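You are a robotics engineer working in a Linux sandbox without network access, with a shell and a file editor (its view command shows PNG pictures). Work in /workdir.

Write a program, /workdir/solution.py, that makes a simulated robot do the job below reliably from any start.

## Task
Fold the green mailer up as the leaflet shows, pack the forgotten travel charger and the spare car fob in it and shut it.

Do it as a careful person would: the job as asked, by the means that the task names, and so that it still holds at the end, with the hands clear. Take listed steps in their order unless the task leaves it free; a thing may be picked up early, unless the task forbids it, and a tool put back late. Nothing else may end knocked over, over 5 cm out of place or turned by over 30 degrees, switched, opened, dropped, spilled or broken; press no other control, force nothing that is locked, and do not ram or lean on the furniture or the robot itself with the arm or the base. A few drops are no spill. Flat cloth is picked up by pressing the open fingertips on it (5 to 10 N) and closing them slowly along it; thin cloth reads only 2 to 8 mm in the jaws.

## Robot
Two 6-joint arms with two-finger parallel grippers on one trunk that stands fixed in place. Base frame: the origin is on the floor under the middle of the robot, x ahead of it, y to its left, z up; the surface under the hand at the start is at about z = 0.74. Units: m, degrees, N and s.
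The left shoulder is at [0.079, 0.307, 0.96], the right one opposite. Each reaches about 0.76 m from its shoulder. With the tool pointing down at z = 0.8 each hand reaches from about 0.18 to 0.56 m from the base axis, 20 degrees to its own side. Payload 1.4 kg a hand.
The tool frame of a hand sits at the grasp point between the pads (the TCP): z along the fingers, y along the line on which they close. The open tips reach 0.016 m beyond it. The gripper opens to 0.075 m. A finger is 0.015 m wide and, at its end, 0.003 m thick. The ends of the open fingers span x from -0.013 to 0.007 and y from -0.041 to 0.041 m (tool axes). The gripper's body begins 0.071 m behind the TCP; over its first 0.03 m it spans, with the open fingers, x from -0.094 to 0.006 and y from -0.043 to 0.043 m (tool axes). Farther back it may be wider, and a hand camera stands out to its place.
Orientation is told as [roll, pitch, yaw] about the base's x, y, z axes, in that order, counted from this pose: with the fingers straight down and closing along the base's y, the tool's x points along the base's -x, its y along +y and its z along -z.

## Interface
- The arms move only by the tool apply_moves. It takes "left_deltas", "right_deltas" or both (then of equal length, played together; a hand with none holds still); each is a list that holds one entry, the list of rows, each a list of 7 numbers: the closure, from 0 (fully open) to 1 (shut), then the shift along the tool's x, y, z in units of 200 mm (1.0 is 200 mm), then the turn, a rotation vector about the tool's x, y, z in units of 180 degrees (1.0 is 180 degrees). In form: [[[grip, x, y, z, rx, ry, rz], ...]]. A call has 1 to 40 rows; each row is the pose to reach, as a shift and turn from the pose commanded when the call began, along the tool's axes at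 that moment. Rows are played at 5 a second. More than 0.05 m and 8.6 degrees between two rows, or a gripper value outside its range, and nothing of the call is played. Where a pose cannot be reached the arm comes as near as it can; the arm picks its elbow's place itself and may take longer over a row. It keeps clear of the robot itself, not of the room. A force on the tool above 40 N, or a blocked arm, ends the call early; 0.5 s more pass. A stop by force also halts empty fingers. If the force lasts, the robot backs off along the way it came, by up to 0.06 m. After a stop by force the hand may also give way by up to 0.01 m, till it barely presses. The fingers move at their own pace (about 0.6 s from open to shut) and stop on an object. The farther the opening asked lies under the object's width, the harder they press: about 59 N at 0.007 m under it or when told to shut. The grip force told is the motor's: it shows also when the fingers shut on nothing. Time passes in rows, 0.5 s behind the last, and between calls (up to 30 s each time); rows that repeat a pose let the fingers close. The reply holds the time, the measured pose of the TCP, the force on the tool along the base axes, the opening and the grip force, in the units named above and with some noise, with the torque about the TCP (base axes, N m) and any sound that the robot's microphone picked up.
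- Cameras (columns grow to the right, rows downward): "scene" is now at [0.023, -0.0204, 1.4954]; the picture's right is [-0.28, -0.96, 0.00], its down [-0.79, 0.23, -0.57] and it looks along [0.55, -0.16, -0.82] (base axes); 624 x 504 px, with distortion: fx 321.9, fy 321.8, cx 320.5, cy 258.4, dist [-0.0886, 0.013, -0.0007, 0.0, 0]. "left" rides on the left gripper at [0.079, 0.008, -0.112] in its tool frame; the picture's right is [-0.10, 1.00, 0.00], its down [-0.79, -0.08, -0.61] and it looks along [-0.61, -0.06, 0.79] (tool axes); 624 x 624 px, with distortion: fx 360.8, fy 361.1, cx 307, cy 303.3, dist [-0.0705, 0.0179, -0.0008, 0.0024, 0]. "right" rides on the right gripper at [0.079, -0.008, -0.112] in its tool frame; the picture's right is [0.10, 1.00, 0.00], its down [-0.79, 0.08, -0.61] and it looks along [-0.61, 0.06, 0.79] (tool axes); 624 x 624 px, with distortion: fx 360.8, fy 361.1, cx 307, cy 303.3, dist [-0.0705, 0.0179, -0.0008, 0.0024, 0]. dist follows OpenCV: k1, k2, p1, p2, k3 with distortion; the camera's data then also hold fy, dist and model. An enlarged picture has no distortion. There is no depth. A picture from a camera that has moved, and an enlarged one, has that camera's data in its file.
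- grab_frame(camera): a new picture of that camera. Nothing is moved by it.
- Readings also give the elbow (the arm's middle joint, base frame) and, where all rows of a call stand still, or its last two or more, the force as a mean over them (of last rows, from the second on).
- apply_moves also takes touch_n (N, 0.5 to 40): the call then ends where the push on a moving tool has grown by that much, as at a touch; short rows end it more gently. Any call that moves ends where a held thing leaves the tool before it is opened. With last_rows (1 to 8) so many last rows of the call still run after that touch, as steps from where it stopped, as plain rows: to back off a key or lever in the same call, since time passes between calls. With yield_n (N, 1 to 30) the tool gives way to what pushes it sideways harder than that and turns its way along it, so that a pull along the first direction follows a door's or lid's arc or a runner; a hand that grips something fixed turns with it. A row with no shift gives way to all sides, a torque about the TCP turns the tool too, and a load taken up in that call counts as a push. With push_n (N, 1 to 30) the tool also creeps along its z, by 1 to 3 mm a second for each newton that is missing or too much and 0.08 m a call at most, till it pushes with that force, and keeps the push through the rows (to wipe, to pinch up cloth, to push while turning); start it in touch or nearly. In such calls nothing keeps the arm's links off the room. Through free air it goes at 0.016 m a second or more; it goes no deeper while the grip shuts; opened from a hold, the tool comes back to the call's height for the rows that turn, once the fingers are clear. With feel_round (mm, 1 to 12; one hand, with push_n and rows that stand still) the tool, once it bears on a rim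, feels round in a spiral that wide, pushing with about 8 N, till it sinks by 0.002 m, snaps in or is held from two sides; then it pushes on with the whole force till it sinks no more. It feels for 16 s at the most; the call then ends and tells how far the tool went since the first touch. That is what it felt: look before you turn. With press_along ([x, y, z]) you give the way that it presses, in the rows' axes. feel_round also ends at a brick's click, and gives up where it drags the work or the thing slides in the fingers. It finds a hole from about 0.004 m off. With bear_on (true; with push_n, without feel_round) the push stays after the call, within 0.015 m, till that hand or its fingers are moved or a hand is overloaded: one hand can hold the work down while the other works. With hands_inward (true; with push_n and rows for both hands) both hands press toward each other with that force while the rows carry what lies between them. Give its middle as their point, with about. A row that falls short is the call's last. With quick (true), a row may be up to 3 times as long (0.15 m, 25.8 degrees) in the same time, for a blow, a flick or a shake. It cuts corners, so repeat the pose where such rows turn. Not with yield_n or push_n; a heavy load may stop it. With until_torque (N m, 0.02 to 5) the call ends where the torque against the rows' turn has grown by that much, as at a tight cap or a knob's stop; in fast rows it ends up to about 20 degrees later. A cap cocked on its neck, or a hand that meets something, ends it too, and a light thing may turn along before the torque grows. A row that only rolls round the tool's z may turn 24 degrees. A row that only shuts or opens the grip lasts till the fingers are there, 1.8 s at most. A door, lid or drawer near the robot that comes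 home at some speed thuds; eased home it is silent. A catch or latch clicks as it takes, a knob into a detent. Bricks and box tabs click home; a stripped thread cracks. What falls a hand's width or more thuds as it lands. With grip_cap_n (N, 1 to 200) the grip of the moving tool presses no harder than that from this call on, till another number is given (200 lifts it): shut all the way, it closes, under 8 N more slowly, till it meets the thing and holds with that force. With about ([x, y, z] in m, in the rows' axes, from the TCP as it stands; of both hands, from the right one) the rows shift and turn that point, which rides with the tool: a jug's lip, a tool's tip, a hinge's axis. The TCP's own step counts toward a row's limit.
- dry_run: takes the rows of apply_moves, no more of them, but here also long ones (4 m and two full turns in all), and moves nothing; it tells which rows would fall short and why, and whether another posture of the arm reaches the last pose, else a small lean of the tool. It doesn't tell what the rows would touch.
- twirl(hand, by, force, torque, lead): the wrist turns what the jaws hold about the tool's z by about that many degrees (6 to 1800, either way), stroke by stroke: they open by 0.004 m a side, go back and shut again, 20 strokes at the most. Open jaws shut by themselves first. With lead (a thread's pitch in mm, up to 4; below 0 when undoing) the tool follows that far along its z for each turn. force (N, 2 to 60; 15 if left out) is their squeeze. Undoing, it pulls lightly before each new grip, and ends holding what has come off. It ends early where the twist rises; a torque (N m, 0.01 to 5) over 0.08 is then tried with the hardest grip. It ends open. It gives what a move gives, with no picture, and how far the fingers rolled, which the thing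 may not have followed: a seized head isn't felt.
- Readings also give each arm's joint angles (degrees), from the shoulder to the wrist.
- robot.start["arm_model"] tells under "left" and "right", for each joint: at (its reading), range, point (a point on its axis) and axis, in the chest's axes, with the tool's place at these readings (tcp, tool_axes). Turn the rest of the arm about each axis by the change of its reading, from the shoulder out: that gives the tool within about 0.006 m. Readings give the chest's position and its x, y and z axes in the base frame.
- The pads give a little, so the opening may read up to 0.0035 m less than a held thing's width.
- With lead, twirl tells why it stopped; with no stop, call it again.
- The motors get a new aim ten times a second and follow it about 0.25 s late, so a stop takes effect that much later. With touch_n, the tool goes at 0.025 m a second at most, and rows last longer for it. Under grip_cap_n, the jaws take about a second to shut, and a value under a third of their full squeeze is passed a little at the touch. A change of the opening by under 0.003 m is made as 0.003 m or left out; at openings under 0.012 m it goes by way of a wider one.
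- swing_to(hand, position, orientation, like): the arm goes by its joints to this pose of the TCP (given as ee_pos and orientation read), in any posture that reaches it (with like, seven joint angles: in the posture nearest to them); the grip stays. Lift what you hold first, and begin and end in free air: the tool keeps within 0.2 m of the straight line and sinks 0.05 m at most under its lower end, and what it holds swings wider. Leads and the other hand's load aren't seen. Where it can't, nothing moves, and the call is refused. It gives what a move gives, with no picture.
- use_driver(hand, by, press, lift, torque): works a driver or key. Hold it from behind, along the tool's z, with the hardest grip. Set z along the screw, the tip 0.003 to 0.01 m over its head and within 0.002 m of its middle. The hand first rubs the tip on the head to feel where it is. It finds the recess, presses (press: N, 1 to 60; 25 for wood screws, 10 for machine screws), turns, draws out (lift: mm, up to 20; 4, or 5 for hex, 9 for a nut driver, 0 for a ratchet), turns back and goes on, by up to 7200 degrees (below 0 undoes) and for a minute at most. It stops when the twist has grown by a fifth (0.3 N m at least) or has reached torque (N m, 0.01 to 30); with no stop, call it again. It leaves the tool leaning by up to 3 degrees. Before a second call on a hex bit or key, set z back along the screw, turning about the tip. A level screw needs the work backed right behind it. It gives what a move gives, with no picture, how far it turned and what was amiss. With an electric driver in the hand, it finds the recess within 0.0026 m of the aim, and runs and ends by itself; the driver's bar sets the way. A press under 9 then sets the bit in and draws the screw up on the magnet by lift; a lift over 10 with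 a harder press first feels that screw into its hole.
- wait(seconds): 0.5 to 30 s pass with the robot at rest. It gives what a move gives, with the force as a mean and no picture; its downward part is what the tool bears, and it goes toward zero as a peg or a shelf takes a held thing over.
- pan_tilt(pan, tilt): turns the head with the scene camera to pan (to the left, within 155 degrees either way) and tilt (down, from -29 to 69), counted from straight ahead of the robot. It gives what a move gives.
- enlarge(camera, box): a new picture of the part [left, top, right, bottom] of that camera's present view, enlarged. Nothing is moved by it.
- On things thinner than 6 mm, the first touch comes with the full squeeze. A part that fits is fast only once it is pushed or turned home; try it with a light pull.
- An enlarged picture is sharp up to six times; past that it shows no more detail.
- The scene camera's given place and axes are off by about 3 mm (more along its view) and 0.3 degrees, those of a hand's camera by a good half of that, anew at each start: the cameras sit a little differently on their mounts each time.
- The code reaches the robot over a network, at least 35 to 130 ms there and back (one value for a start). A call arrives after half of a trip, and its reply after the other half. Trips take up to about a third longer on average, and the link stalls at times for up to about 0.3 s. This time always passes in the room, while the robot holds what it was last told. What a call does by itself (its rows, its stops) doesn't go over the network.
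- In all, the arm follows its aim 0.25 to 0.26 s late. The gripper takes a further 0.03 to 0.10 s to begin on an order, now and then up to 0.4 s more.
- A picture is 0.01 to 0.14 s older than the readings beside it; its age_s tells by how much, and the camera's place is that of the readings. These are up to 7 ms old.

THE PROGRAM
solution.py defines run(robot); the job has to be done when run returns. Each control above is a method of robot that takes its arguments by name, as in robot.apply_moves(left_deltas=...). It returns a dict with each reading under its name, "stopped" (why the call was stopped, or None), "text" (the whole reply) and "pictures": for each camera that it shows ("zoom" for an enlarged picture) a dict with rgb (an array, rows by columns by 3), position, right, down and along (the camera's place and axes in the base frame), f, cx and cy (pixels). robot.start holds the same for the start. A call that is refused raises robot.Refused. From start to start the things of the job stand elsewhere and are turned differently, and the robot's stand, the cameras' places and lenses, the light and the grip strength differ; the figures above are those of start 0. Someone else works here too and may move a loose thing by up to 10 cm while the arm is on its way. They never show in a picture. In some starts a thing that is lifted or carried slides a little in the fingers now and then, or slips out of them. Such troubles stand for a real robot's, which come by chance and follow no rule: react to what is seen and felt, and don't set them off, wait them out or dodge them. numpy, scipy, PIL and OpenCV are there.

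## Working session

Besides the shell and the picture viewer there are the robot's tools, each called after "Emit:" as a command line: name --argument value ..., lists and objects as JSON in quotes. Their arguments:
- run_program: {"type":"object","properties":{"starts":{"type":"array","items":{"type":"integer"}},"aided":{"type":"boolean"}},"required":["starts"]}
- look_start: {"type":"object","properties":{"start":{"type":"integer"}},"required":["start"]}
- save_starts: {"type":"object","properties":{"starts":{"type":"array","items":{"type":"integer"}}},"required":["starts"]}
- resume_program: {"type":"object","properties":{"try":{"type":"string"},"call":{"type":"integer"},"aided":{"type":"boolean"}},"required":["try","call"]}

Start 0 reads:
t: 0.0
left_ee_pos: [0.2934, 0.4077, 0.9922]
left_orientation: [0.5, 0.4, -0.1]
left_ft_force: [-0.1, -0.4, 0.5]
left_torque: [0.03, 0.02, -0.03]
left_grip_width: 0.075
left_grip_force: 0.0
left_joint angles: [-20.9, 5.7, 0.0, 95.9, 78.6, 90.6, -21.0]
left_elbow: [0.1029, 0.3157, 1.2232]
right_ee_pos: [0.3115, -0.2419, 0.9518]
right_orientation: [0.3, 0.0, -0.1]
right_ft_force: [1.0, -0.3, -0.6]
right_torque: [0.01, 0.0, -0.03]
right_grip_width: 0.075
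right_grip_force: 0.2
right_joint angles: [10.9, 6.6, 0.0, 104.0, 69.3, 89.7, 11.0]
right_elbow: [0.1102, -0.2899, 1.2219]
chest position: [-0.0001, 0.0002, 0.96]
chest axes: [[1.0, -0.0002, 0.0], [0.0002, 1.0, 0.0], [0.0, 0.0, 1.0]]
head pan, tilt: [-16.5, 55.1]
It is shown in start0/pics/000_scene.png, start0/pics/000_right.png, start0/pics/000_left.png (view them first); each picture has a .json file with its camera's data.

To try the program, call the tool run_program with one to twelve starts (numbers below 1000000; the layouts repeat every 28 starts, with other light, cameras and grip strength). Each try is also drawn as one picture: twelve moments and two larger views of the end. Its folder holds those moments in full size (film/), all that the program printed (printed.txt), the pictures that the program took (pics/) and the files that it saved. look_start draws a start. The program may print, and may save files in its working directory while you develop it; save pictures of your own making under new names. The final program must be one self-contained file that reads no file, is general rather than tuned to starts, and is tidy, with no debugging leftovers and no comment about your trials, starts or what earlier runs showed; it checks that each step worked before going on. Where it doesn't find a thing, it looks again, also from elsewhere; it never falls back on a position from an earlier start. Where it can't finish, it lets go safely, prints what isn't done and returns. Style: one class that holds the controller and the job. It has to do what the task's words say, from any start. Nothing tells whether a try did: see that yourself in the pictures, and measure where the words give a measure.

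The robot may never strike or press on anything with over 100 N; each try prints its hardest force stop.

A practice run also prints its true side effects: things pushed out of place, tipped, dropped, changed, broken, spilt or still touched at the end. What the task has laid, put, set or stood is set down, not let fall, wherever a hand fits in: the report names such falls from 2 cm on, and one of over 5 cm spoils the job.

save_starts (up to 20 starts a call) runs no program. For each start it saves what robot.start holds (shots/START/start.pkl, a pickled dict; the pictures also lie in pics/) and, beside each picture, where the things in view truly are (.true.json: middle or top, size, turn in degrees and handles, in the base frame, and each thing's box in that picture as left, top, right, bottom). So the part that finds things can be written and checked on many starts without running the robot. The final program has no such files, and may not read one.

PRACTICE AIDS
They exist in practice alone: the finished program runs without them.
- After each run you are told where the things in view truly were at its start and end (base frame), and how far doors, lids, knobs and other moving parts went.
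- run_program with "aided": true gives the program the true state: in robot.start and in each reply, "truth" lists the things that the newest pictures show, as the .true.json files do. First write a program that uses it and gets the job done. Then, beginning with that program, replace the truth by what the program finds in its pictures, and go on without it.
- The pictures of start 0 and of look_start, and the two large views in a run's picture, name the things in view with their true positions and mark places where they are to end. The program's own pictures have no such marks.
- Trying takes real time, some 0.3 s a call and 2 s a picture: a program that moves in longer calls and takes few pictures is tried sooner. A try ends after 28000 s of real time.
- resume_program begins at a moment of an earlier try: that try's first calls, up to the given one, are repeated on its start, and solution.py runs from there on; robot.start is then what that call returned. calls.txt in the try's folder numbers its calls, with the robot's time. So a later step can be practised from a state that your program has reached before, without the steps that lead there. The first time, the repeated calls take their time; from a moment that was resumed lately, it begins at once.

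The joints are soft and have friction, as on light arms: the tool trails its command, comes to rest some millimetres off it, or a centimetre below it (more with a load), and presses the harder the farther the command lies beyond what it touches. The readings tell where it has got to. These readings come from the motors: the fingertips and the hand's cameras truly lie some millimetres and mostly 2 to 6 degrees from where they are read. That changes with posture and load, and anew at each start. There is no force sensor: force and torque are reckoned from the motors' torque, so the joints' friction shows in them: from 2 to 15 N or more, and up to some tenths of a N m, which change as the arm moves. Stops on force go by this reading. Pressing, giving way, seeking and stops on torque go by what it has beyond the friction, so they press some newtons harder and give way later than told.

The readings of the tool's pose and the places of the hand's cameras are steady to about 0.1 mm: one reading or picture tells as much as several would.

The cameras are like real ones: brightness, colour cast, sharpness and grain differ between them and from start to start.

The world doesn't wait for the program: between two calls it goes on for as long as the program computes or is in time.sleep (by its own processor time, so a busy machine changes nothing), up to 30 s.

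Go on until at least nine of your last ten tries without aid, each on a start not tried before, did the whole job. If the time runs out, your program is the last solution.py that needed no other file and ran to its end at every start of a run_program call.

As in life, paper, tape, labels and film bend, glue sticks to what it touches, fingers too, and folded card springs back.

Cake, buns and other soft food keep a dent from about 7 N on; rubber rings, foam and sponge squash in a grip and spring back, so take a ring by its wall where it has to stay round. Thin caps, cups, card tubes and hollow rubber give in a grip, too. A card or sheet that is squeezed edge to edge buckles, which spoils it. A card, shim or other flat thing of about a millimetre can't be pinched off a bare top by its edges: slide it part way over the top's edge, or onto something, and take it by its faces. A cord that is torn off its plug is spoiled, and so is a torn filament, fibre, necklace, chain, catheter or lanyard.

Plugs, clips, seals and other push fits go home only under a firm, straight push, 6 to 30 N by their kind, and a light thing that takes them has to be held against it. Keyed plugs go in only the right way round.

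```bash
cd /workdir; ls -laR . | head -50; cat start0/pics/*.json
```

```text
.:
total 16
drwxr-xr-x  4 agent agent 4096 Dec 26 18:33 .
drwxr-xr-x 22 root  root  4096 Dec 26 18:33 ..
drwxr-xr-x  2 agent agent 4096 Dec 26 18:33 pics
drwxr-xr-x  3 agent agent 4096 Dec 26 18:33 start0

./pics:
total 8
drwxr-xr-x 2 agent agent 4096 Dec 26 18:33 .
drwxr-xr-x 4 agent agent 4096 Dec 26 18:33 ..

./start0:
total 12
drwxr-xr-x 3 agent agent 4096 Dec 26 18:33 .
drwxr-xr-x 4 agent agent 4096 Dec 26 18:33 ..
drwxr-xr-x 2 agent agent 4096 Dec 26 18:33 pics

./start0/pics:
total 1548
drwxr-xr-x 2 agent agent   4096 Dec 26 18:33 .
drwxr-xr-x 3 agent agent   4096 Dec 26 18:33 ..
-rw-r--r-- 1 agent agent    275 Jan  1  1970 000_left.json
-rw-r--r-- 1 agent agent 480987 Jan  1  1970 000_left.png
-rw-r--r-- 1 agent agent    276 Jan  1  1970 000_right.json
-rw-r--r-- 1 agent agent 573961 Jan  1  1970 000_right.png
-rw-r--r-- 1 agent agent    273 Jan  1  1970 000_scene.json
-rw-r--r-- 1 agent agent 502064 Jan  1  1970 000_scene.png
{"position": [0.2155, 0.414, 1.1048], "right": [0.1002, 0.9949, 0.0081], "down": [0.7907, -0.0845, 0.6064], "along": [0.604, -0.0544, -0.7951], "f": 360.8, "cx": 307.0, "cy": 303.3, "fy": 361.1, "dist": [-0.0705, 0.0179, -0.0008, 0.0024, 0], "model": "radial", "age_s": 0.04}{"position": [0.2326, -0.2506, 1.0643], "right": [-0.0951, 0.9955, 0.0067], "down": [0.7869, 0.071, 0.613], "along": [0.6097, 0.0636, -0.7901], "f": 360.8, "cx": 307.0, "cy": 303.3, "fy": 361.1, "dist": [-0.0705, 0.0179, -0.0008, 0.0024, 0], "model": "radial", "age_s": 0.036}{"position": [0.023, -0.0204, 1.4954], "right": [-0.2836, -0.9589, 0.0], "down": [-0.7869, 0.2327, -0.5715], "along": [0.548, -0.1621, -0.8206], "f": 321.9, "cx": 320.5, "cy": 258.4, "fy": 321.8, "dist": [-0.0886, 0.013, -0.0007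, 0.0, 0], "model": "radial", "age_s": 0.032}
```

View /workdir/start0/pics/000_scene.png

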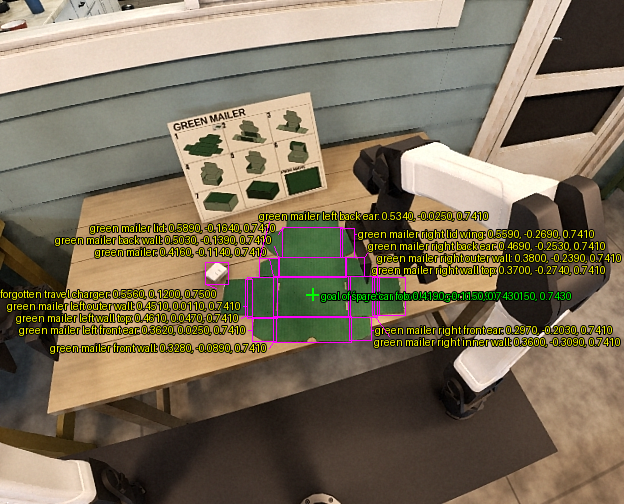

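View /workdir/start0/pics/000_right.png

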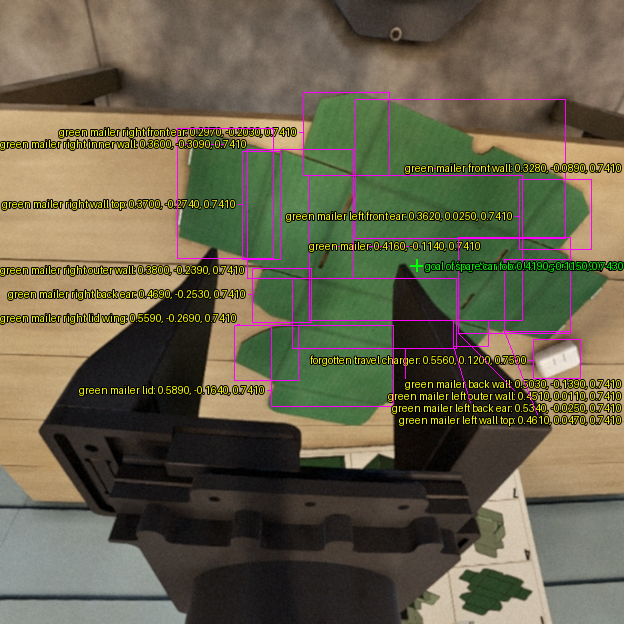

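View /workdir/start0/pics/000_left.png

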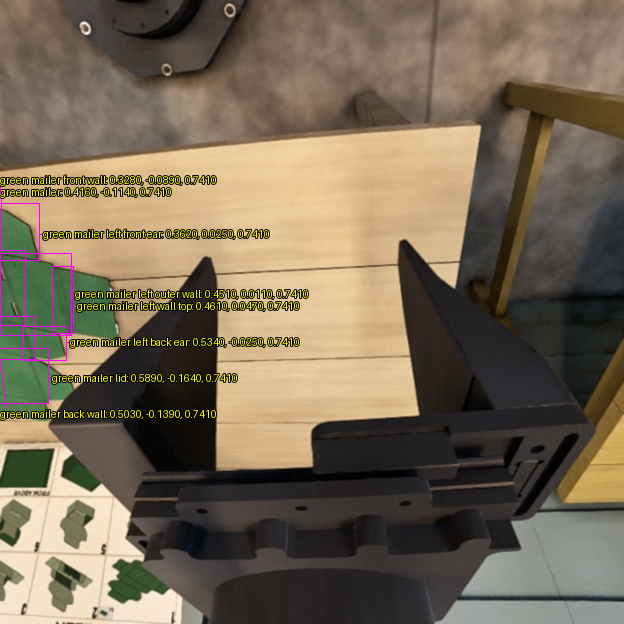

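Emit:
save_starts --starts '[0,1,2,3,4,5,6,7,8,9,10,11,12,13,14,15,16,17,18,19]'

```text
shots/0: start.pkl, pics/000_scene.true.json, pics/000_right.true.json, pics/000_left.true.json
shots/1: start.pkl, pics/000_scene.true.json, pics/000_right.true.json, pics/000_left.true.json
shots/2: start.pkl, pics/000_scene.true.json, pics/000_right.true.json, pics/000_left.true.json
shots/3: start.pkl, pics/000_scene.true.json, pics/000_right.true.json, pics/000_left.true.json
shots/4: start.pkl, pics/000_scene.true.json, pics/000_right.true.json, pics/000_left.true.json
shots/5: start.pkl, pics/000_scene.true.json, pics/000_right.true.json, pics/000_left.true.json
shots/6: start.pkl, pics/000_scene.true.json, pics/000_right.true.json, pics/000_left.true.json
shots/7: start.pkl, pics/000_scene.true.json, pics/000_right.true.json, pics/000_left.true.json
shots/8: start.pkl, pics/000_scene.true.json, pics/000_right.true.json, pics/000_left.true.json
shots/9: start.pkl, pics/000_scene.true.json, pics/000_right.true.json, pics/000_left.true.json
shots/10: start.pkl, pics/000_scene.true.json, pics/000_right.true.json, pics/000_left.true.json
shots/11: start.pkl, pics/000_scene.true.json, pics/000_right.true.json, pics/000_left.true.json
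shots/12: start.pkl, pics/000_scene.true.json, pics/000_right.true.json, pics/000_left.true.json
shots/13: start.pkl, pics/000_scene.true.json, pics/000_right.true.json, pics/000_left.true.json
shots/14: start.pkl, pics/000_scene.true.json, pics/000_right.true.json, pics/000_left.true.json
shots/15: start.pkl, pics/000_scene.true.json, pics/000_right.true.json, pics/000_left.true.json
shots/16: start.pkl, pics/000_scene.true.json, pics/000_right.true.json, pics/000_left.true.json
shots/17: start.pkl, pics/000_scene.true.json, pics/000_right.true.json, pics/000_left.true.json
shots/18: start.pkl, pics/000_scene.true.json, pics/000_right.true.json, pics/000_left.true.json
shots/19: start.pkl, pics/000_scene.true.json, pics/000_right.true.json, pics/000_left.true.json
```

```bash
cd /workdir; nproc; free -g; python3 -c "import numpy, scipy, cv2, PIL; print(numpy.__version__, scipy.__version__, cv2.__version__, PIL.__version__)"; python3 --version; pip list 2>/dev/null | head -50
```

```text
2
               total        used        free      shared  buff/cache   available
Mem:               3           0           3           0           0           3
Swap:              0           0           0
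2.3.5 1.16.1 4.12.0 12.3.0
Python 3.13.15
```

Emit:
save_starts --starts '[20,21,22,23,24,25,26,27]'

```text
shots/20: start.pkl, pics/000_scene.true.json, pics/000_right.true.json, pics/000_left.true.json
shots/21: start.pkl, pics/000_scene.true.json, pics/000_right.true.json, pics/000_left.true.json
shots/22: start.pkl, pics/000_scene.true.json, pics/000_right.true.json, pics/000_left.true.json
shots/23: start.pkl, pics/000_scene.true.json, pics/000_right.true.json, pics/000_left.true.json
shots/24: start.pkl, pics/000_scene.true.json, pics/000_right.true.json, pics/000_left.true.json
shots/25: start.pkl, pics/000_scene.true.json, pics/000_right.true.json, pics/000_left.true.json
shots/26: start.pkl, pics/000_scene.true.json, pics/000_right.true.json, pics/000_left.true.json
shots/27: start.pkl, pics/000_scene.true.json, pics/000_right.true.json, pics/000_left.true.json
```

```bash
cd /workdir; ls -la shots/0 shots/0/pics; cat shots/0/pics/000_scene.true.json; python3 -c "
import pickle
s=pickle.load(open('shots/0/start.pkl','rb'))
for k,v in s.items():
    if k=='pictures':
        for c,p in v.items(): print(c,{a:(b if a!='rgb' else b.shape) for a,b in p.items()})
    else: print(k,':',v)
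"
```

```text
shots/0:
total 3220
drwxr-xr-x  3 agent agent    4096 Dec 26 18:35 .
drwxr-xr-x 30 agent agent    4096 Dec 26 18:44 ..
drwxr-xr-x  2 agent agent    4096 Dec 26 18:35 pics
-rw-r--r--  1 agent agent 3284764 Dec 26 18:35 start.pkl

shots/0/pics:
total 1556
drwxr-xr-x 2 agent agent   4096 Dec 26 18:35 .
drwxr-xr-x 3 agent agent   4096 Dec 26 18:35 ..
-rw-r--r-- 1 agent agent    275 Jan  1  1970 000_left.json
-rw-r--r-- 1 agent agent 486478 Jan  1  1970 000_left.png
-rw-r--r-- 1 agent agent   3343 Jan  1  1970 000_left.true.json
-rw-r--r-- 1 agent agent    276 Jan  1  1970 000_right.json
-rw-r--r-- 1 agent agent 577324 Jan  1  1970 000_right.png
-rw-r--r-- 1 agent agent   3556 Jan  1  1970 000_right.true.json
-rw-r--r-- 1 agent agent    273 Jan  1  1970 000_scene.json
-rw-r--r-- 1 agent agent 494497 Jan  1  1970 000_scene.png
-rw-r--r-- 1 agent agent   3558 Jan  1  1970 000_scene.true.json
{"time_s": 0.0, "things": [{"name": "green mailer", "centre": [0.416, -0.114, 0.741], "size": [0.192, 0.115, 0.003], "yaw": -106.0, "tilt": 0, "foot_top_z": [0.74, 0.743], "box": [273, 276, 350, 317]}, {"name": "forgotten travel charger", "centre": [0.556, 0.12, 0.75], "size": [0.05, 0.042, 0.02], "yaw": 128.0, "tilt": 0, "foot_top_z": [0.74, 0.76], "box": [205, 262, 228, 284]}, {"name": "green mailer inside", "top": [0.419, -0.115, 0.743], "size": [0.148, 0.088], "yaw": -106.0}, {"name": "green mailer right front ear", "centre": [0.297, -0.203, 0.741], "handles": [[0.295, -0.223, 0.741]], "moves": "turns", "axis": [-0.96, 0.28, 0.0], "pivot": [0.302, -0.178, 0.741], "now": -0.0, "shut_open": [90.0, 0.0], "box": [349, 317, 371, 340]}, {"name": "green mailer right wall top", "centre": [0.37, -0.274, 0.741], "moves": "turns", "axis": [-0.96, 0.28, 0.0], "pivot": [0.371, -0.271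, 0.741], "now": 0.0, "shut_open": [90.0, 0.0], "box": [372, 277, 379, 315]}, {"name": "green mailer right outer wall", "centre": [0.38, -0.239, 0.741], "moves": "turns", "axis": [-0.96, 0.28, 0.0], "pivot": [0.389, -0.206, 0.741], "now": -0.0, "shut_open": [90.0, 0.0], "box": [348, 276, 377, 317]}, {"name": "green mailer right inner wall", "centre": [0.36, -0.309, 0.741], "handles": [[0.353, -0.333, 0.741]], "moves": "turns", "axis": [-0.96, 0.28, 0.0], "pivot": [0.369, -0.277, 0.741], "now": 0.0, "shut_open": [90.0, 0.0], "box": [374, 277, 405, 315]}, {"name": "green mailer front wall", "centre": [0.328, -0.089, 0.741], "moves": "turns", "axis": [0.28, 0.96, 0.0], "pivot": [0.36, -0.098, 0.741], "now": 0.0, "shut_open": [90.0, 0.0], "box": [273, 316, 351, 342]}, {"name": "green mailer right back ear", "centre": [0.469, -0.253, 0.741], "handles": [[0.46, -0.271, 0.741]], "moves": "turns", "axis": [-0.96, 0.28, 0.0], "pivot": [0.478, -0.228, 0.741], "now": 0.0, "shut_open": [90.0, 0.0], "box": [345, 257, 364, 276]}, {"name": "green mailer back wall", "centre": [0.503, -0.139, 0.741], "moves": "turns", "axis": [-0.28, -0.96, 0.0], "pivot": [0.471, -0.13, 0.741], "now": -0.0, "shut_open": [90.0, 0.0], "box": [278, 257, 346, 277]}, {"name": "green mailer right lid wing", "centre": [0.559, -0.269, 0.741], "handles": [[0.563, -0.296, 0.741]], "moves": "turns", "axis": [-0.96, 0.28, 0.0], "pivot": [0.564, -0.245, 0.741], "now": 0.0, "shut_open": [90.0, 0.0], "box": [340, 228, 354, 257]}, {"name": "green mailer left front ear", "centre": [0.362, 0.025, 0.741], "handles": [[0.371, 0.043, 0.741]], "moves": "turns", "axis": [0.96, -0.28, 0.0], "pivot": [0.353, 0.001, 0.741], "now": -0.0, "shut_open": [90.0, 0.0], "box": [252, 317, 276, 341]}, {"name": "green mailer left outer wall",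 "centre": [0.451, 0.011, 0.741], "moves": "turns", "axis": [0.96, -0.28, 0.0], "pivot": [0.442, -0.021, 0.741], "now": -0.0, "shut_open": [90.0, 0.0], "box": [247, 277, 277, 318]}, {"name": "green mailer lid", "centre": [0.589, -0.164, 0.741], "moves": "turns", "axis": [-0.28, -0.96, 0.0], "pivot": [0.535, -0.148, 0.741], "now": -0.0, "shut_open": [90.0, 0.0], "box": [282, 227, 342, 257]}, {"name": "green mailer left back ear", "centre": [0.534, -0.025, 0.741], "handles": [[0.536, -0.004, 0.741]], "moves": "turns", "axis": [0.96, -0.28, 0.0], "pivot": [0.529, -0.05, 0.741], "now": 0.0, "shut_open": [90.0, 0.0], "box": [259, 258, 279, 277]}, {"name": "green mailer left wall top", "centre": [0.461, 0.047, 0.741], "moves": "turns", "axis": [0.96, -0.28, 0.0], "pivot": [0.461, 0.043, 0.741], "now": 0.0, "shut_open": [90.0, 0.0], "box": [245, 279, 252, 316]}]}stopped : None
text : t: 0.0
left_ee_pos: [0.2934, 0.4077, 0.9922]
left_orientation: [0.5, 0.4, -0.1]
left_ft_force: [-0.1, -0.4, 0.5]
left_torque: [0.03, 0.02, -0.03]
left_grip_width: 0.075
left_grip_force: 0.0
left_joint angles: [-20.9, 5.7, 0.0, 95.9, 78.6, 90.6, -21.0]
left_elbow: [0.1029, 0.3157, 1.2232]
right_ee_pos: [0.3115, -0.2419, 0.9518]
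right_orientation: [0.3, 0.0, -0.1]
right_ft_force: [1.0, -0.3, -0.6]
right_torque: [0.01, 0.0, -0.03]
right_grip_width: 0.075
right_grip_force: 0.2
right_joint angles: [10.9, 6.6, 0.0, 104.0, 69.3, 89.7, 11.0]
right_elbow: [0.1102, -0.2899, 1.2219]
chest position: [-0.0001, 0.0002, 0.96]
chest axes: [[1.0, -0.0002, 0.0], [0.0002, 1.0, 0.0], [0.0, 0.0, 1.0]]
head pan, tilt: [-16.5, 55.1]
t : 0.0
left_ee_pos : [0.2934, 0.4077, 0.9922]
left_orientation : [0.5, 0.4, -0.1]
left_ft_force : [-0.1, -0.4, 0.5]
left_torque : [0.03, 0.02, -0.03]
left_grip_width : 0.075
left_grip_force : 0.0
left_joint angles : [-20.9, 5.7, 0.0, 95.9, 78.6, 90.6, -21.0]
left_elbow : [0.1029, 0.3157, 1.2232]
right_ee_pos : [0.3115, -0.2419, 0.9518]
right_orientation : [0.3, 0.0, -0.1]
right_ft_force : [1.0, -0.3, -0.6]
right_torque : [0.01, 0.0, -0.03]
right_grip_width : 0.075
right_grip_force : 0.2
right_joint angles : [10.9, 6.6, 0.0, 104.0, 69.3, 89.7, 11.0]
right_elbow : [0.1102, -0.2899, 1.2219]
chest position : [-0.0001, 0.0002, 0.96]
chest axes : [[1.0, -0.0002, 0.0], [0.0002, 1.0, 0.0], [0.0, 0.0, 1.0]]
head pan, tilt : [-16.5, 55.1]
scene {'position': array([ 0.023 , -0.0204,  1.4954]), 'right': array([-0.2836, -0.9589,  0.    ]), 'down': array([-0.7869,  0.2327, -0.5715]), 'along': array([ 0.548 , -0.1621, -0.8206]), 'f': 321.9, 'cx': 320.5, 'cy': 258.4, 'fy': 321.8, 'dist': array([-0.0886,  0.013 , -0.0007,  0.    ,  0.    ]), 'model': 'radial', 'age_s': 0.032, 'rgb': (504, 624, 3)}
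right {'position': array([ 0.2326, -0.2506,  1.0643]), 'right': array([-0.0951,  0.9955,  0.0067]), 'down': array([0.7869, 0.071 , 0.613 ]), 'along': array([ 0.6097,  0.0636, -0.7901]), 'f': 360.8, 'cx': 307.0, 'cy': 303.3, 'fy': 361.1, 'dist': array([-0.0705,  0.0179, -0.0008,  0.0024,  0.    ]), 'model': 'radial', 'age_s': 0.036, 'rgb': (624, 624, 3)}
left {'position': array([0.2155, 0.414 , 1.1048]), 'right': array([0.1002, 0.9949, 0.0081]), 'down': array([ 0.7907, -0.0845,  0.6064]), 'along': array([ 0.604 , -0.0544, -0.7951]), 'f': 360.8, 'cx': 307.0, 'cy': 303.3, 'fy': 361.1, 'dist': array([-0.0705,  0.0179, -0.0008,  0.0024,  0.    ]), 'model': 'radial', 'age_s': 0.04, 'rgb': (624, 624, 3)}
arm_model : {'left': {'at': [-20.89, 5.73, 0.0, 95.89, 78.59, 90.58, -20.98], 'range': [[-148.0, 173.0], [-88.0, 118.0], [0.0, 0.0], [2.0, 175.0], [-88.0, 88.0], [2.0, 178.0], [-118.0, 118.0]], 'point': [[0.06, 0.3, -0.0409], [0.0787, 0.3071, 0.0], [0.0787, 0.3071, 0.0], [0.1033, 0.3165, 0.2627], [0.3388, 0.4064, 0.2721], [0.3754, 0.4204, 0.198], [0.3383, 0.4066, 0.1628]], 'axis': [[0.0, 0.0, -1.0], [-0.3566, 0.9342, 0.0], [0.0, 0.0, 0.0], [-0.3566, 0.9342, 0.0], [-0.3566, 0.9342, 0.0], [0.9342, 0.3566, -0.0037], [0.0071, -0.0081, 0.9999]], 'slides': [False, False, False, False, False, False, False], 'tcp': [0.2934, 0.4077, 0.0321], 'tool_axes': [[-1.0, 0.0014, 0.0071], [0.0015, 1.0, 0.0081], [-0.0071, 0.0081, -0.9999]]}, 'right': {'at': [10.94, 6.65, 0.0, 104.02, 69.29, 89.66, 11.0], 'range': [[-148.0, 173.0], [-88.0, 118.0], [0.0, 0.0], [2.0, 175.0], [-88.0, 88.0], [2.0, 178.0], [-118.0, 118.0]], 'point': [[0.06, -0.3, -0.0409], [0.0796, -0.2962, 0.0], [0.0796, -0.2962, 0.0], [0.1096, -0.2904, 0.2622], [0.3555, -0.2429, 0.2319], [0.3943, -0.2354, 0.1579], [0.3555, -0.2427, 0.1226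]], 'axis': [[0.0, 0.0, 1.0], [-0.1897, 0.9818, 0.0], [0.0, 0.0, 0.0], [-0.1897, 0.9818, 0.0], [-0.1897, 0.9818, 0.0], [-0.9818, -0.1897, -0.0007], [-0.0004, 0.0059, -1.0]], 'slides': [False, False, False, False, False, False, False], 'tcp': [0.3115, -0.2419, -0.0084], 'tool_axes': [[-1.0, 0.0012, 0.0005], [0.0012, 1.0, 0.0059], [-0.0004, 0.0059, -1.0]]}}
```

```bash
cd /workdir; mkdir -p tmp; cat > tmp/mont.py <<'E'
import pickle, numpy as np, cv2, json
ims=[]
for s in range(28):
    d=pickle.load(open(f'shots/{s}/start.pkl','rb'))
    im=d['pictures']['scene']['rgb'][60:420,100:540].copy()
    cv2.putText(im,str(s),(5,25),0,0.9,(255,0,0),2)
    ims.append(im)
    th={}
    for c in ['scene','left','right']:
        for t in json.load(open(f'shots/{s}/pics/000_{c}.true.json'))['things']: th[t['name']]=t
    print(s,d['head pan, tilt'],[(k,t.get('centre'),t.get('size'),t.get('yaw')) for k,t in th.items() if 'size' in t and 'inside' not in k])
for i in range(0,28,12):
    g=ims[i:i+12]
    while len(g)<12:g.append(np.zeros_like(ims[0]))
    m=np.vstack([np.hstack(g[j:j+4]) for j in (0,4,8)])
    cv2.imwrite(f'tmp/m{i}.png',m[:,:,::-1])
E
python3 tmp/mont.py
```

```text
0 [-16.5, 55.1] [('green mailer', [0.416, -0.114, 0.741], [0.192, 0.115, 0.003], -106.0), ('forgotten travel charger', [0.556, 0.12, 0.75], [0.05, 0.042, 0.02], 128.0)]
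1 [-10.7, 56.2] [('green mailer', [0.464, -0.056, 0.741], [0.192, 0.115, 0.003], -115.0), ('forgotten travel charger', [0.629, 0.214, 0.75], [0.05, 0.042, 0.02], 74.0), ('spare car fob', [0.567, -0.364, 0.748], [0.074, 0.036, 0.017], -41.0)]
2 [-10.3, 53.6] [('green mailer', [0.442, -0.286, 0.741], [0.192, 0.115, 0.003], 2.0), ('forgotten travel charger', [0.364, 0.239, 0.75], [0.05, 0.042, 0.02], -120.0), ('spare car fob', [0.404, -0.559, 0.748], [0.074, 0.036, 0.017], 173.0)]
3 [-17.4, 55.7] [('green mailer', [0.445, -0.028, 0.741], [0.192, 0.115, 0.003], -143.0), ('forgotten travel charger', [0.351, 0.211, 0.75], [0.05, 0.042, 0.02], -21.0), ('spare car fob', [0.343, -0.315, 0.748], [0.074, 0.036, 0.017], -114.0)]
4 [-15.8, 61.5] [('green mailer', [0.38, -0.023, 0.741], [0.192, 0.115, 0.003], -94.0), ('forgotten travel charger', [0.517, 0.191, 0.75], [0.05, 0.042, 0.02], -83.0), ('spare car fob', [0.415, -0.405, 0.748], [0.074, 0.036, 0.017], -149.0)]
5 [-25.4, 68.8] [('green mailer', [0.43, -0.08, 0.741], [0.192, 0.115, 0.003], -148.0), ('forgotten travel charger', [0.49, 0.214, 0.75], [0.05, 0.042, 0.02], -128.0), ('spare car fob', [0.42, -0.434, 0.748], [0.074, 0.036, 0.017], -151.0)]
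6 [-2.0, 64.1] [('green mailer', [0.35, -0.047, 0.741], [0.192, 0.115, 0.003], -65.0), ('forgotten travel charger', [0.349, 0.271, 0.75], [0.05, 0.042, 0.02], -80.0), ('spare car fob', [0.49, -0.38, 0.748], [0.074, 0.036, 0.017], 46.0)]
7 [7.9, 60.0] [('green mailer', [0.368, -0.037, 0.741], [0.192, 0.115, 0.003], -80.0), ('forgotten travel charger', [0.396, 0.297, 0.75], [0.05, 0.042, 0.02], 69.0), ('spare car fob', [0.586, -0.313, 0.748], [0.074, 0.036, 0.017], 134.0)]
8 [14.1, 50.3] [('green mailer', [0.495, 0.031, 0.741], [0.192, 0.115, 0.003], -128.0), ('forgotten travel charger', [0.497, 0.375, 0.75], [0.05, 0.042, 0.02], 22.0), ('spare car fob', [0.503, -0.245, 0.748], [0.074, 0.036, 0.017], 43.0)]
9 [4.3, 60.5] [('green mailer', [0.447, 0.078, 0.741], [0.192, 0.115, 0.003], -161.0), ('forgotten travel charger', [0.361, 0.289, 0.75], [0.05, 0.042, 0.02], -93.0), ('spare car fob', [0.422, -0.286, 0.748], [0.074, 0.036, 0.017], -141.0)]
10 [4.4, 58.7] [('green mailer', [0.489, 0.017, 0.741], [0.192, 0.115, 0.003], 27.0), ('forgotten travel charger', [0.493, 0.335, 0.75], [0.05, 0.042, 0.02], 0.0), ('spare car fob', [0.575, -0.195, 0.748], [0.074, 0.036, 0.017], -44.0)]
11 [-9.1, 60.3] [('green mailer', [0.439, -0.16, 0.741], [0.192, 0.115, 0.003], -8.0), ('forgotten travel charger', [0.406, 0.252, 0.75], [0.05, 0.042, 0.02], 158.0), ('spare car fob', [0.465, -0.537, 0.748], [0.074, 0.036, 0.017], -128.0)]
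12 [-18.1, 54.6] [('green mailer', [0.409, -0.007, 0.741], [0.192, 0.115, 0.003], -144.0), ('forgotten travel charger', [0.509, 0.227, 0.75], [0.05, 0.042, 0.02], -105.0), ('spare car fob', [0.37, -0.562, 0.748], [0.074, 0.036, 0.017], 93.0)]
13 [10.2, 48.7] [('green mailer', [0.448, 0.016, 0.741], [0.192, 0.115, 0.003], -12.0), ('forgotten travel charger', [0.268, 0.414, 0.75], [0.05, 0.042, 0.02], -12.0), ('spare car fob', [0.528, -0.344, 0.748], [0.074, 0.036, 0.017], -66.0)]
14 [13.5, 52.2] [('green mailer', [0.467, -0.071, 0.741], [0.192, 0.115, 0.003], -103.0), ('forgotten travel charger', [0.533, 0.368, 0.75], [0.05, 0.042, 0.02], 134.0), ('spare car fob', [0.59, -0.334, 0.748], [0.074, 0.036, 0.017], -120.0)]
15 [-8.2, 55.9] [('green mailer', [0.517, -0.187, 0.741], [0.192, 0.115, 0.003], 80.0), ('forgotten travel charger', [0.419, 0.148, 0.75], [0.05, 0.042, 0.02], -178.0), ('spare car fob', [0.56, -0.54, 0.748], [0.074, 0.036, 0.017], 75.0)]
16 [-10.0, 54.3] [('green mailer', [0.386, -0.129, 0.741], [0.192, 0.115, 0.003], -84.0), ('forgotten travel charger', [0.536, 0.246, 0.75], [0.05, 0.042, 0.02], 26.0), ('spare car fob', [0.486, -0.43, 0.748], [0.074, 0.036, 0.017], -79.0)]
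17 [-20.9, 67.2] [('green mailer', [0.456, -0.157, 0.741], [0.192, 0.115, 0.003], -103.0), ('forgotten travel charger', [0.638, 0.025, 0.75], [0.05, 0.042, 0.02], 28.0), ('spare car fob', [0.55, -0.478, 0.748], [0.074, 0.036, 0.017], 73.0)]
18 [3.2, 60.0] [('green mailer', [0.409, 0.051, 0.741], [0.192, 0.115, 0.003], -76.0), ('forgotten travel charger', [0.367, 0.365, 0.75], [0.05, 0.042, 0.02], -59.0), ('spare car fob', [0.568, -0.32, 0.748], [0.074, 0.036, 0.017], 73.0)]
19 [2.0, 68.8] [('green mailer', [0.415, 0.056, 0.741], [0.192, 0.115, 0.003], -68.0), ('forgotten travel charger', [0.576, 0.324, 0.75], [0.05, 0.042, 0.02], -160.0), ('spare car fob', [0.543, -0.279, 0.748], [0.074, 0.036, 0.017], -150.0)]
20 [-10.8, 56.5] [('green mailer', [0.491, -0.108, 0.741], [0.192, 0.115, 0.003], -115.0), ('forgotten travel charger', [0.435, 0.179, 0.75], [0.05, 0.042, 0.02], -70.0), ('spare car fob', [0.652, -0.384, 0.748], [0.074, 0.036, 0.017], -28.0)]
21 [-3.9, 63.0] [('green mailer', [0.38, -0.139, 0.741], [0.192, 0.115, 0.003], -124.0), ('forgotten travel charger', [0.421, 0.26, 0.75], [0.05, 0.042, 0.02], 148.0), ('spare car fob', [0.568, -0.428, 0.748], [0.074, 0.036, 0.017], 42.0)]
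22 [-2.7, 58.7] [('green mailer', [0.488, -0.028, 0.741], [0.192, 0.115, 0.003], -128.0), ('forgotten travel charger', [0.447, 0.319, 0.75], [0.05, 0.042, 0.02], -61.0), ('spare car fob', [0.514, -0.342, 0.748], [0.074, 0.036, 0.017], -69.0)]
23 [-15.5, 64.9] [('green mailer', [0.44, -0.071, 0.741], [0.192, 0.115, 0.003], -104.0), ('forgotten travel charger', [0.546, 0.236, 0.75], [0.05, 0.042, 0.02], -45.0), ('spare car fob', [0.506, -0.339, 0.748], [0.074, 0.036, 0.017], -145.0)]
24 [-2.4, 64.8] [('green mailer', [0.464, -0.147, 0.741], [0.192, 0.115, 0.003], -64.0), ('forgotten travel charger', [0.503, 0.228, 0.75], [0.05, 0.042, 0.02], 48.0), ('spare car fob', [0.68, -0.392, 0.748], [0.074, 0.036, 0.017], -72.0)]
25 [-2.9, 59.8] [('green mailer', [0.382, -0.028, 0.741], [0.192, 0.115, 0.003], -100.0), ('forgotten travel charger', [0.438, 0.339, 0.75], [0.05, 0.042, 0.02], -173.0), ('spare car fob', [0.584, -0.323, 0.748], [0.074, 0.036, 0.017], -15.0)]
26 [13.2, 67.4] [('green mailer', [0.391, 0.058, 0.741], [0.192, 0.115, 0.003], -167.0), ('forgotten travel charger', [0.384, 0.519, 0.75], [0.05, 0.042, 0.02], 21.0), ('spare car fob', [0.504, -0.335, 0.748], [0.074, 0.036, 0.017], 76.0)]
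27 [-1.4, 59.9] [('green mailer', [0.369, -0.017, 0.741], [0.192, 0.115, 0.003], -59.0), ('forgotten travel charger', [0.37, 0.347, 0.75], [0.05, 0.042, 0.02], 166.0), ('spare car fob', [0.57, -0.353, 0.748], [0.074, 0.036, 0.017], -112.0)]
```

View /workdir/tmp/m0.png

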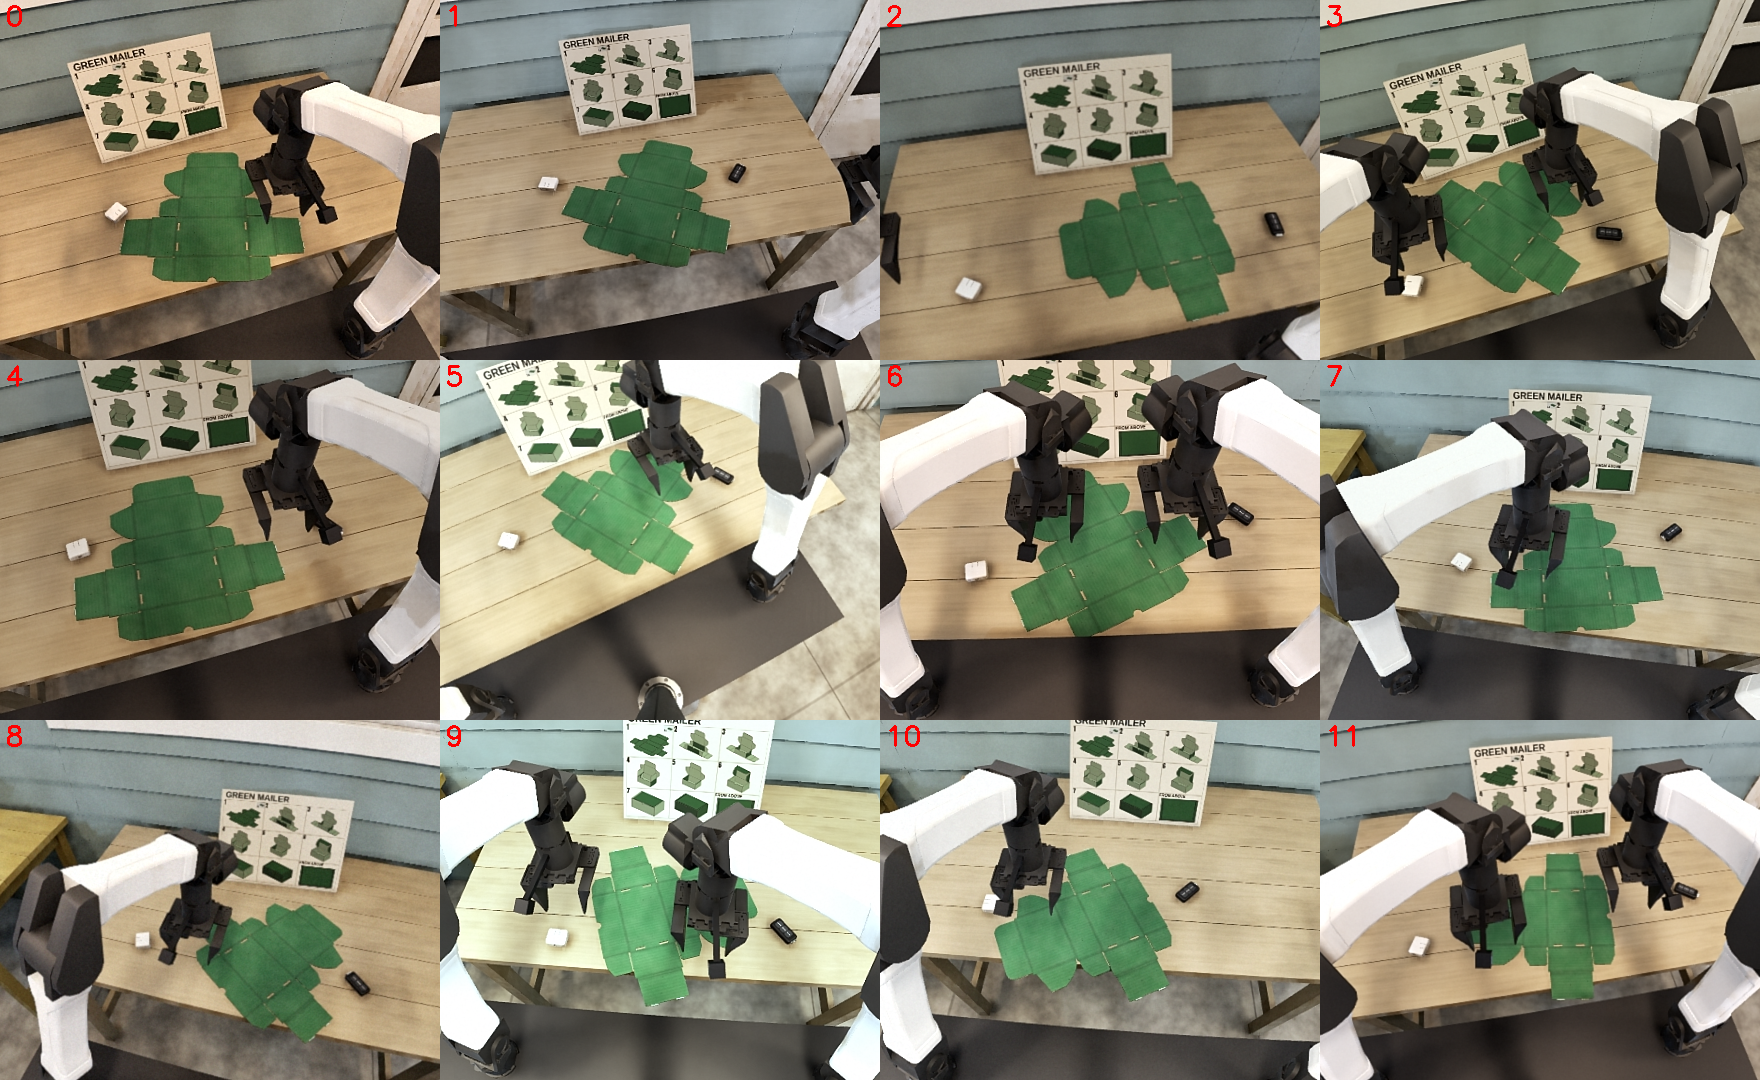

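View /workdir/tmp/m12.png

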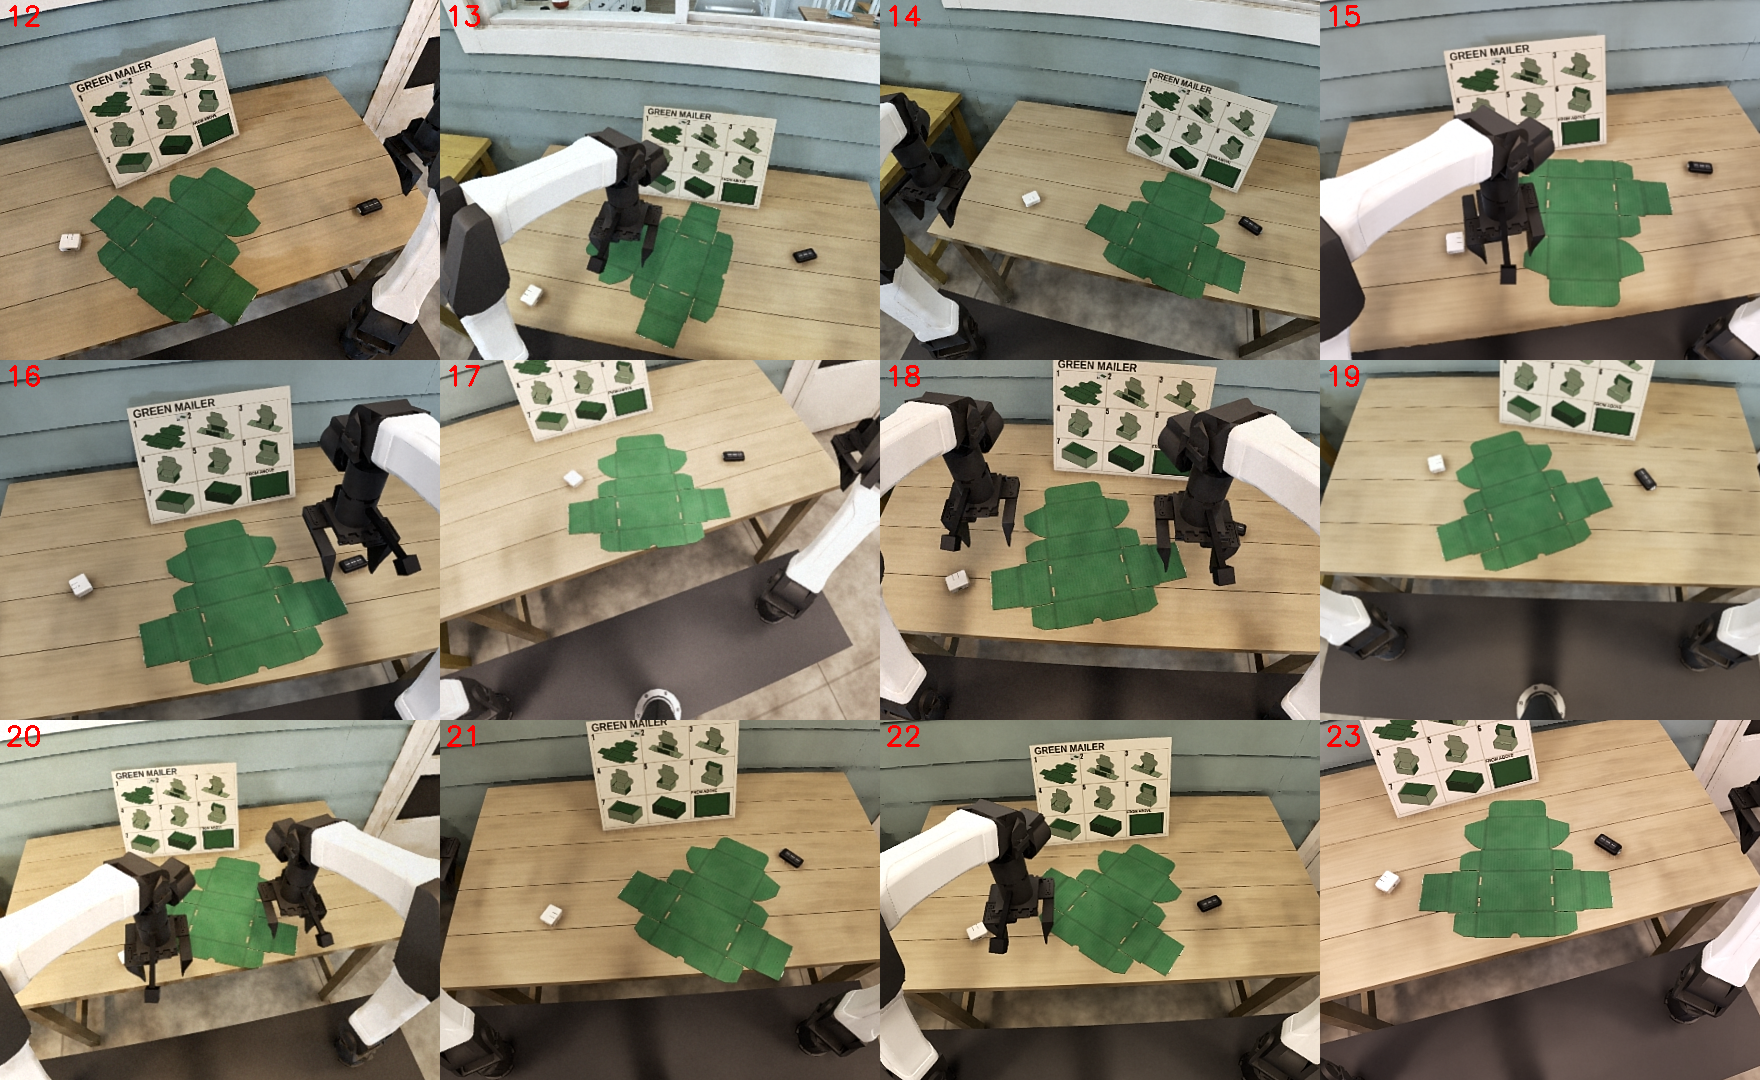

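```bash
cd /workdir; cat > solution.py <<'E'
import numpy as np, cv2, pickle, time, os, sys
def run(robot):
    print(os.getcwd(), sys.version, [a for a in dir(robot) if not a.startswith('_')])
    for t in robot.start.get('truth',[]): print(t)
    def z(name,cam,box):
        r=robot.enlarge(camera=cam,box=box)
        p=r['pictures']['zoom']
        print(name,{k:v for k,v in p.items() if k!='rgb'},p['rgb'].shape, r['text'])
        cv2.imwrite(name+'.png',p['rgb'][:,:,::-1])
        return r
    z('leaf','scene',[215,80,365,200])
    z('leaf1','scene',[220,95,300,150])
    z('leaf2','scene',[280,90,360,150])
    z('leaf3','scene',[225,135,305,195])
    z('leaf4','scene',[280,130,360,190])
    r=z('blank','scene',[215,190,395,335])
    for t in r.get('truth',[]): print(t)
    z('b1','scene',[215,225,300,300])
    z('b2','scene',[320,250,400,325])
    r=robot.pan_tilt(pan=-60,tilt=45); print(r['text'], r.keys(), r.get('pictures',{}).keys())
    r=robot.grab_frame(camera='scene'); print(r['text'])
E
```

```text
(no output)
```

Emit:
run_program --starts '[1]' --aided true

```text
start 1: the program ran to its end; ended at 2 s after 10 calls; force stops 0; side effects: none; picture: runs/003_start1/film.png
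truly, at the start (base frame, m): green mailer middle [0.464, -0.056, 0.741], turned -115.0 degrees; forgotten travel charger middle [0.629, 0.214, 0.75], turned 74.0 degrees; green mailer inside top [0.468, -0.058, 0.743], turned -115.0 degrees; spare car fob middle [0.567, -0.364, 0.748], turned -41.0 degrees; green mailer right inner wall middle [0.377, -0.24, 0.741], turned to 0.0 degrees (shut 90.0, open 0.0); green mailer right wall top middle [0.393, -0.207, 0.741], turned to 0.0 degrees (shut 90.0, open 0.0); green mailer right outer wall middle [0.408, -0.174, 0.741], turned to -0.0 degrees (shut 90.0, open 0.0); green mailer right front ear middle [0.332, -0.125, 0.741], turned to -0.0 degrees (shut 90.0, open 0.0)
truly, at the end (base frame, m): green mailer middle [0.464, -0.056, 0.741], turned -115.0 degrees; forgotten travel charger middle [0.629, 0.214, 0.75], turned 74.0 degrees; green mailer inside top [0.468, -0.058, 0.743], turned -115.0 degrees; spare car fob middle [0.567, -0.364, 0.748], turned -41.0 degrees; green mailer right inner wall middle [0.377, -0.24, 0.741], turned to 0.0 degrees (shut 90.0, open 0.0); green mailer right wall top middle [0.393, -0.207, 0.741], turned to 0.0 degrees (shut 90.0, open 0.0); green mailer right outer wall middle [0.408, -0.174, 0.741], turned to -0.0 degrees (shut 90.0, open 0.0); green mailer right front ear middle [0.332, -0.125, 0.741], turned to -0.0 degrees (shut 90.0, open 0.0)
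truly, parts that move: green mailer right inner wall turns from 90 (shut) to 0 (open) degrees: 0 at the start, 0 to 0 on the way, 0 at the end; green mailer right wall top turns from 90 (shut) to 0 (open) degrees: 0 at the start, 0 to 0 on the way, 0 at the end; green mailer right outer wall turns from 90 (shut) to 0 (open) degrees: -0 at the start, -0 to -0 on the way, -0 at the end; green mailer right front ear turns from 90 (shut) to 0 (open) degrees: -0 at the start, -0 to -0 on the way, -0 at the end
-0.24, 0.741], 'handles': [[0.366, -0.263, 0.741]], 'moves': 'turns', 'axis': [-0.9, 0.43, 0.0], 'pivot': [0.391, -0.21, 0.741], 'now': 0.0, 'shut_open': [90.0, 0.0]}
{'name': 'green mailer right wall top', 'centre': [0.393, -0.207, 0.741], 'moves': 'turns', 'axis': [-0.9, 0.43, 0.0], 'pivot': [0.394, -0.204, 0.741], 'now': 0.0, 'shut_open': [90.0, 0.0]}
{'name': 'green mailer right outer wall', 'centre': [0.408, -0.174, 0.741], 'moves': 'turns', 'axis': [-0.9, 0.43, 0.0], 'pivot': [0.423, -0.143, 0.741], 'now': -0.0, 'shut_open': [90.0, 0.0]}
{'name': 'green mailer right front ear', 'centre': [0.332, -0.125, 0.741], 'handles': [[0.327, -0.144, 0.741]], 'moves': 'turns', 'axis': [-0.9, 0.43, 0.0], 'pivot': [0.342, -0.101, 0.741], 'now': -0.0, 'shut_open': [90.0, 0.0]}
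b1 {'position': array([ 0.0235, -0.0131,  1.494 ]), 'right': array([-0.1856, -0.9826,  0.    ]), 'down': array([-0.817 ,  0.1544, -0.5556]), 'along': array([ 0.546 , -0.1032, -0.8314]), 'f': 2042.7, 'cx': 733.7, 'cy': 223.6, 'age_s': 0.026} (503, 624, 3) 6.63 times; it has an f, cx and cy of its own
b2 {'position': array([ 0.0235, -0.0131,  1.494 ]), 'right': array([-0.1856, -0.9826,  0.    ]), 'down': array([-0.817 ,  0.1544, -0.5556]), 'along': array([ 0.546 , -0.1032, -0.8314]), 'f': 2045.3, 'cx': 47.1, 'cy': 56.2, 'age_s': 0.016} (503, 624, 3) 6.64 times; it has an f, cx and cy of its own
t: 2.3
left_ee_pos: [0.3534, 0.4907, 0.9515]
left_orientation: [0.8, -0.2, 0.1]
left_ft_force: [0.6, 0.3, -0.3]
left_torque: [0.01, 0.01, 0.03]
left_grip_width: 0.075
left_grip_force: 0.0
left_joint angles: [-29.2, 25.4, 0.0, 79.9, 74.1, 90.6, -29.2]
left_elbow: [0.1759, 0.3652, 1.199]
right_ee_pos: [0.2415, -0.491, 0.9891]
right_orientation: [-0.6, 0.2, 0.0]
right_ft_force: [-0.5, 0.3, 0.1]
right_torque: [0.02, -0.05, 0.03]
right_grip_width: 0.075
right_grip_force: 0.1
right_joint angles: [-39.9, 4.8, 0.0, 97.6, 77.3, 90.6, -39.9]
right_elbow: [0.0921, -0.327, 1.2228]
chest position: [0.0, -0.0, 0.9599]
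chest axes: [[1.0, 0.0, 0.0], [0.0, 1.0, 0.0], [0.0, 0.0, 1.0]]
head pan, tilt: [-60.0, 45.0] dict_keys(['stopped', 'text', 't', 'left_ee_pos', 'left_orientation', 'left_ft_force', 'left_torque', 'left_grip_width', 'left_grip_force', 'left_joint angles', 'left_elbow', 'right_ee_pos', 'right_orientation', 'right_ft_force', 'right_torque', 'right_grip_width', 'right_grip_force', 'right_joint angles', 'right_elbow', 'chest position', 'chest axes', 'head pan, tilt', 'truth', 'pictures']) dict_keys([])
taken
```

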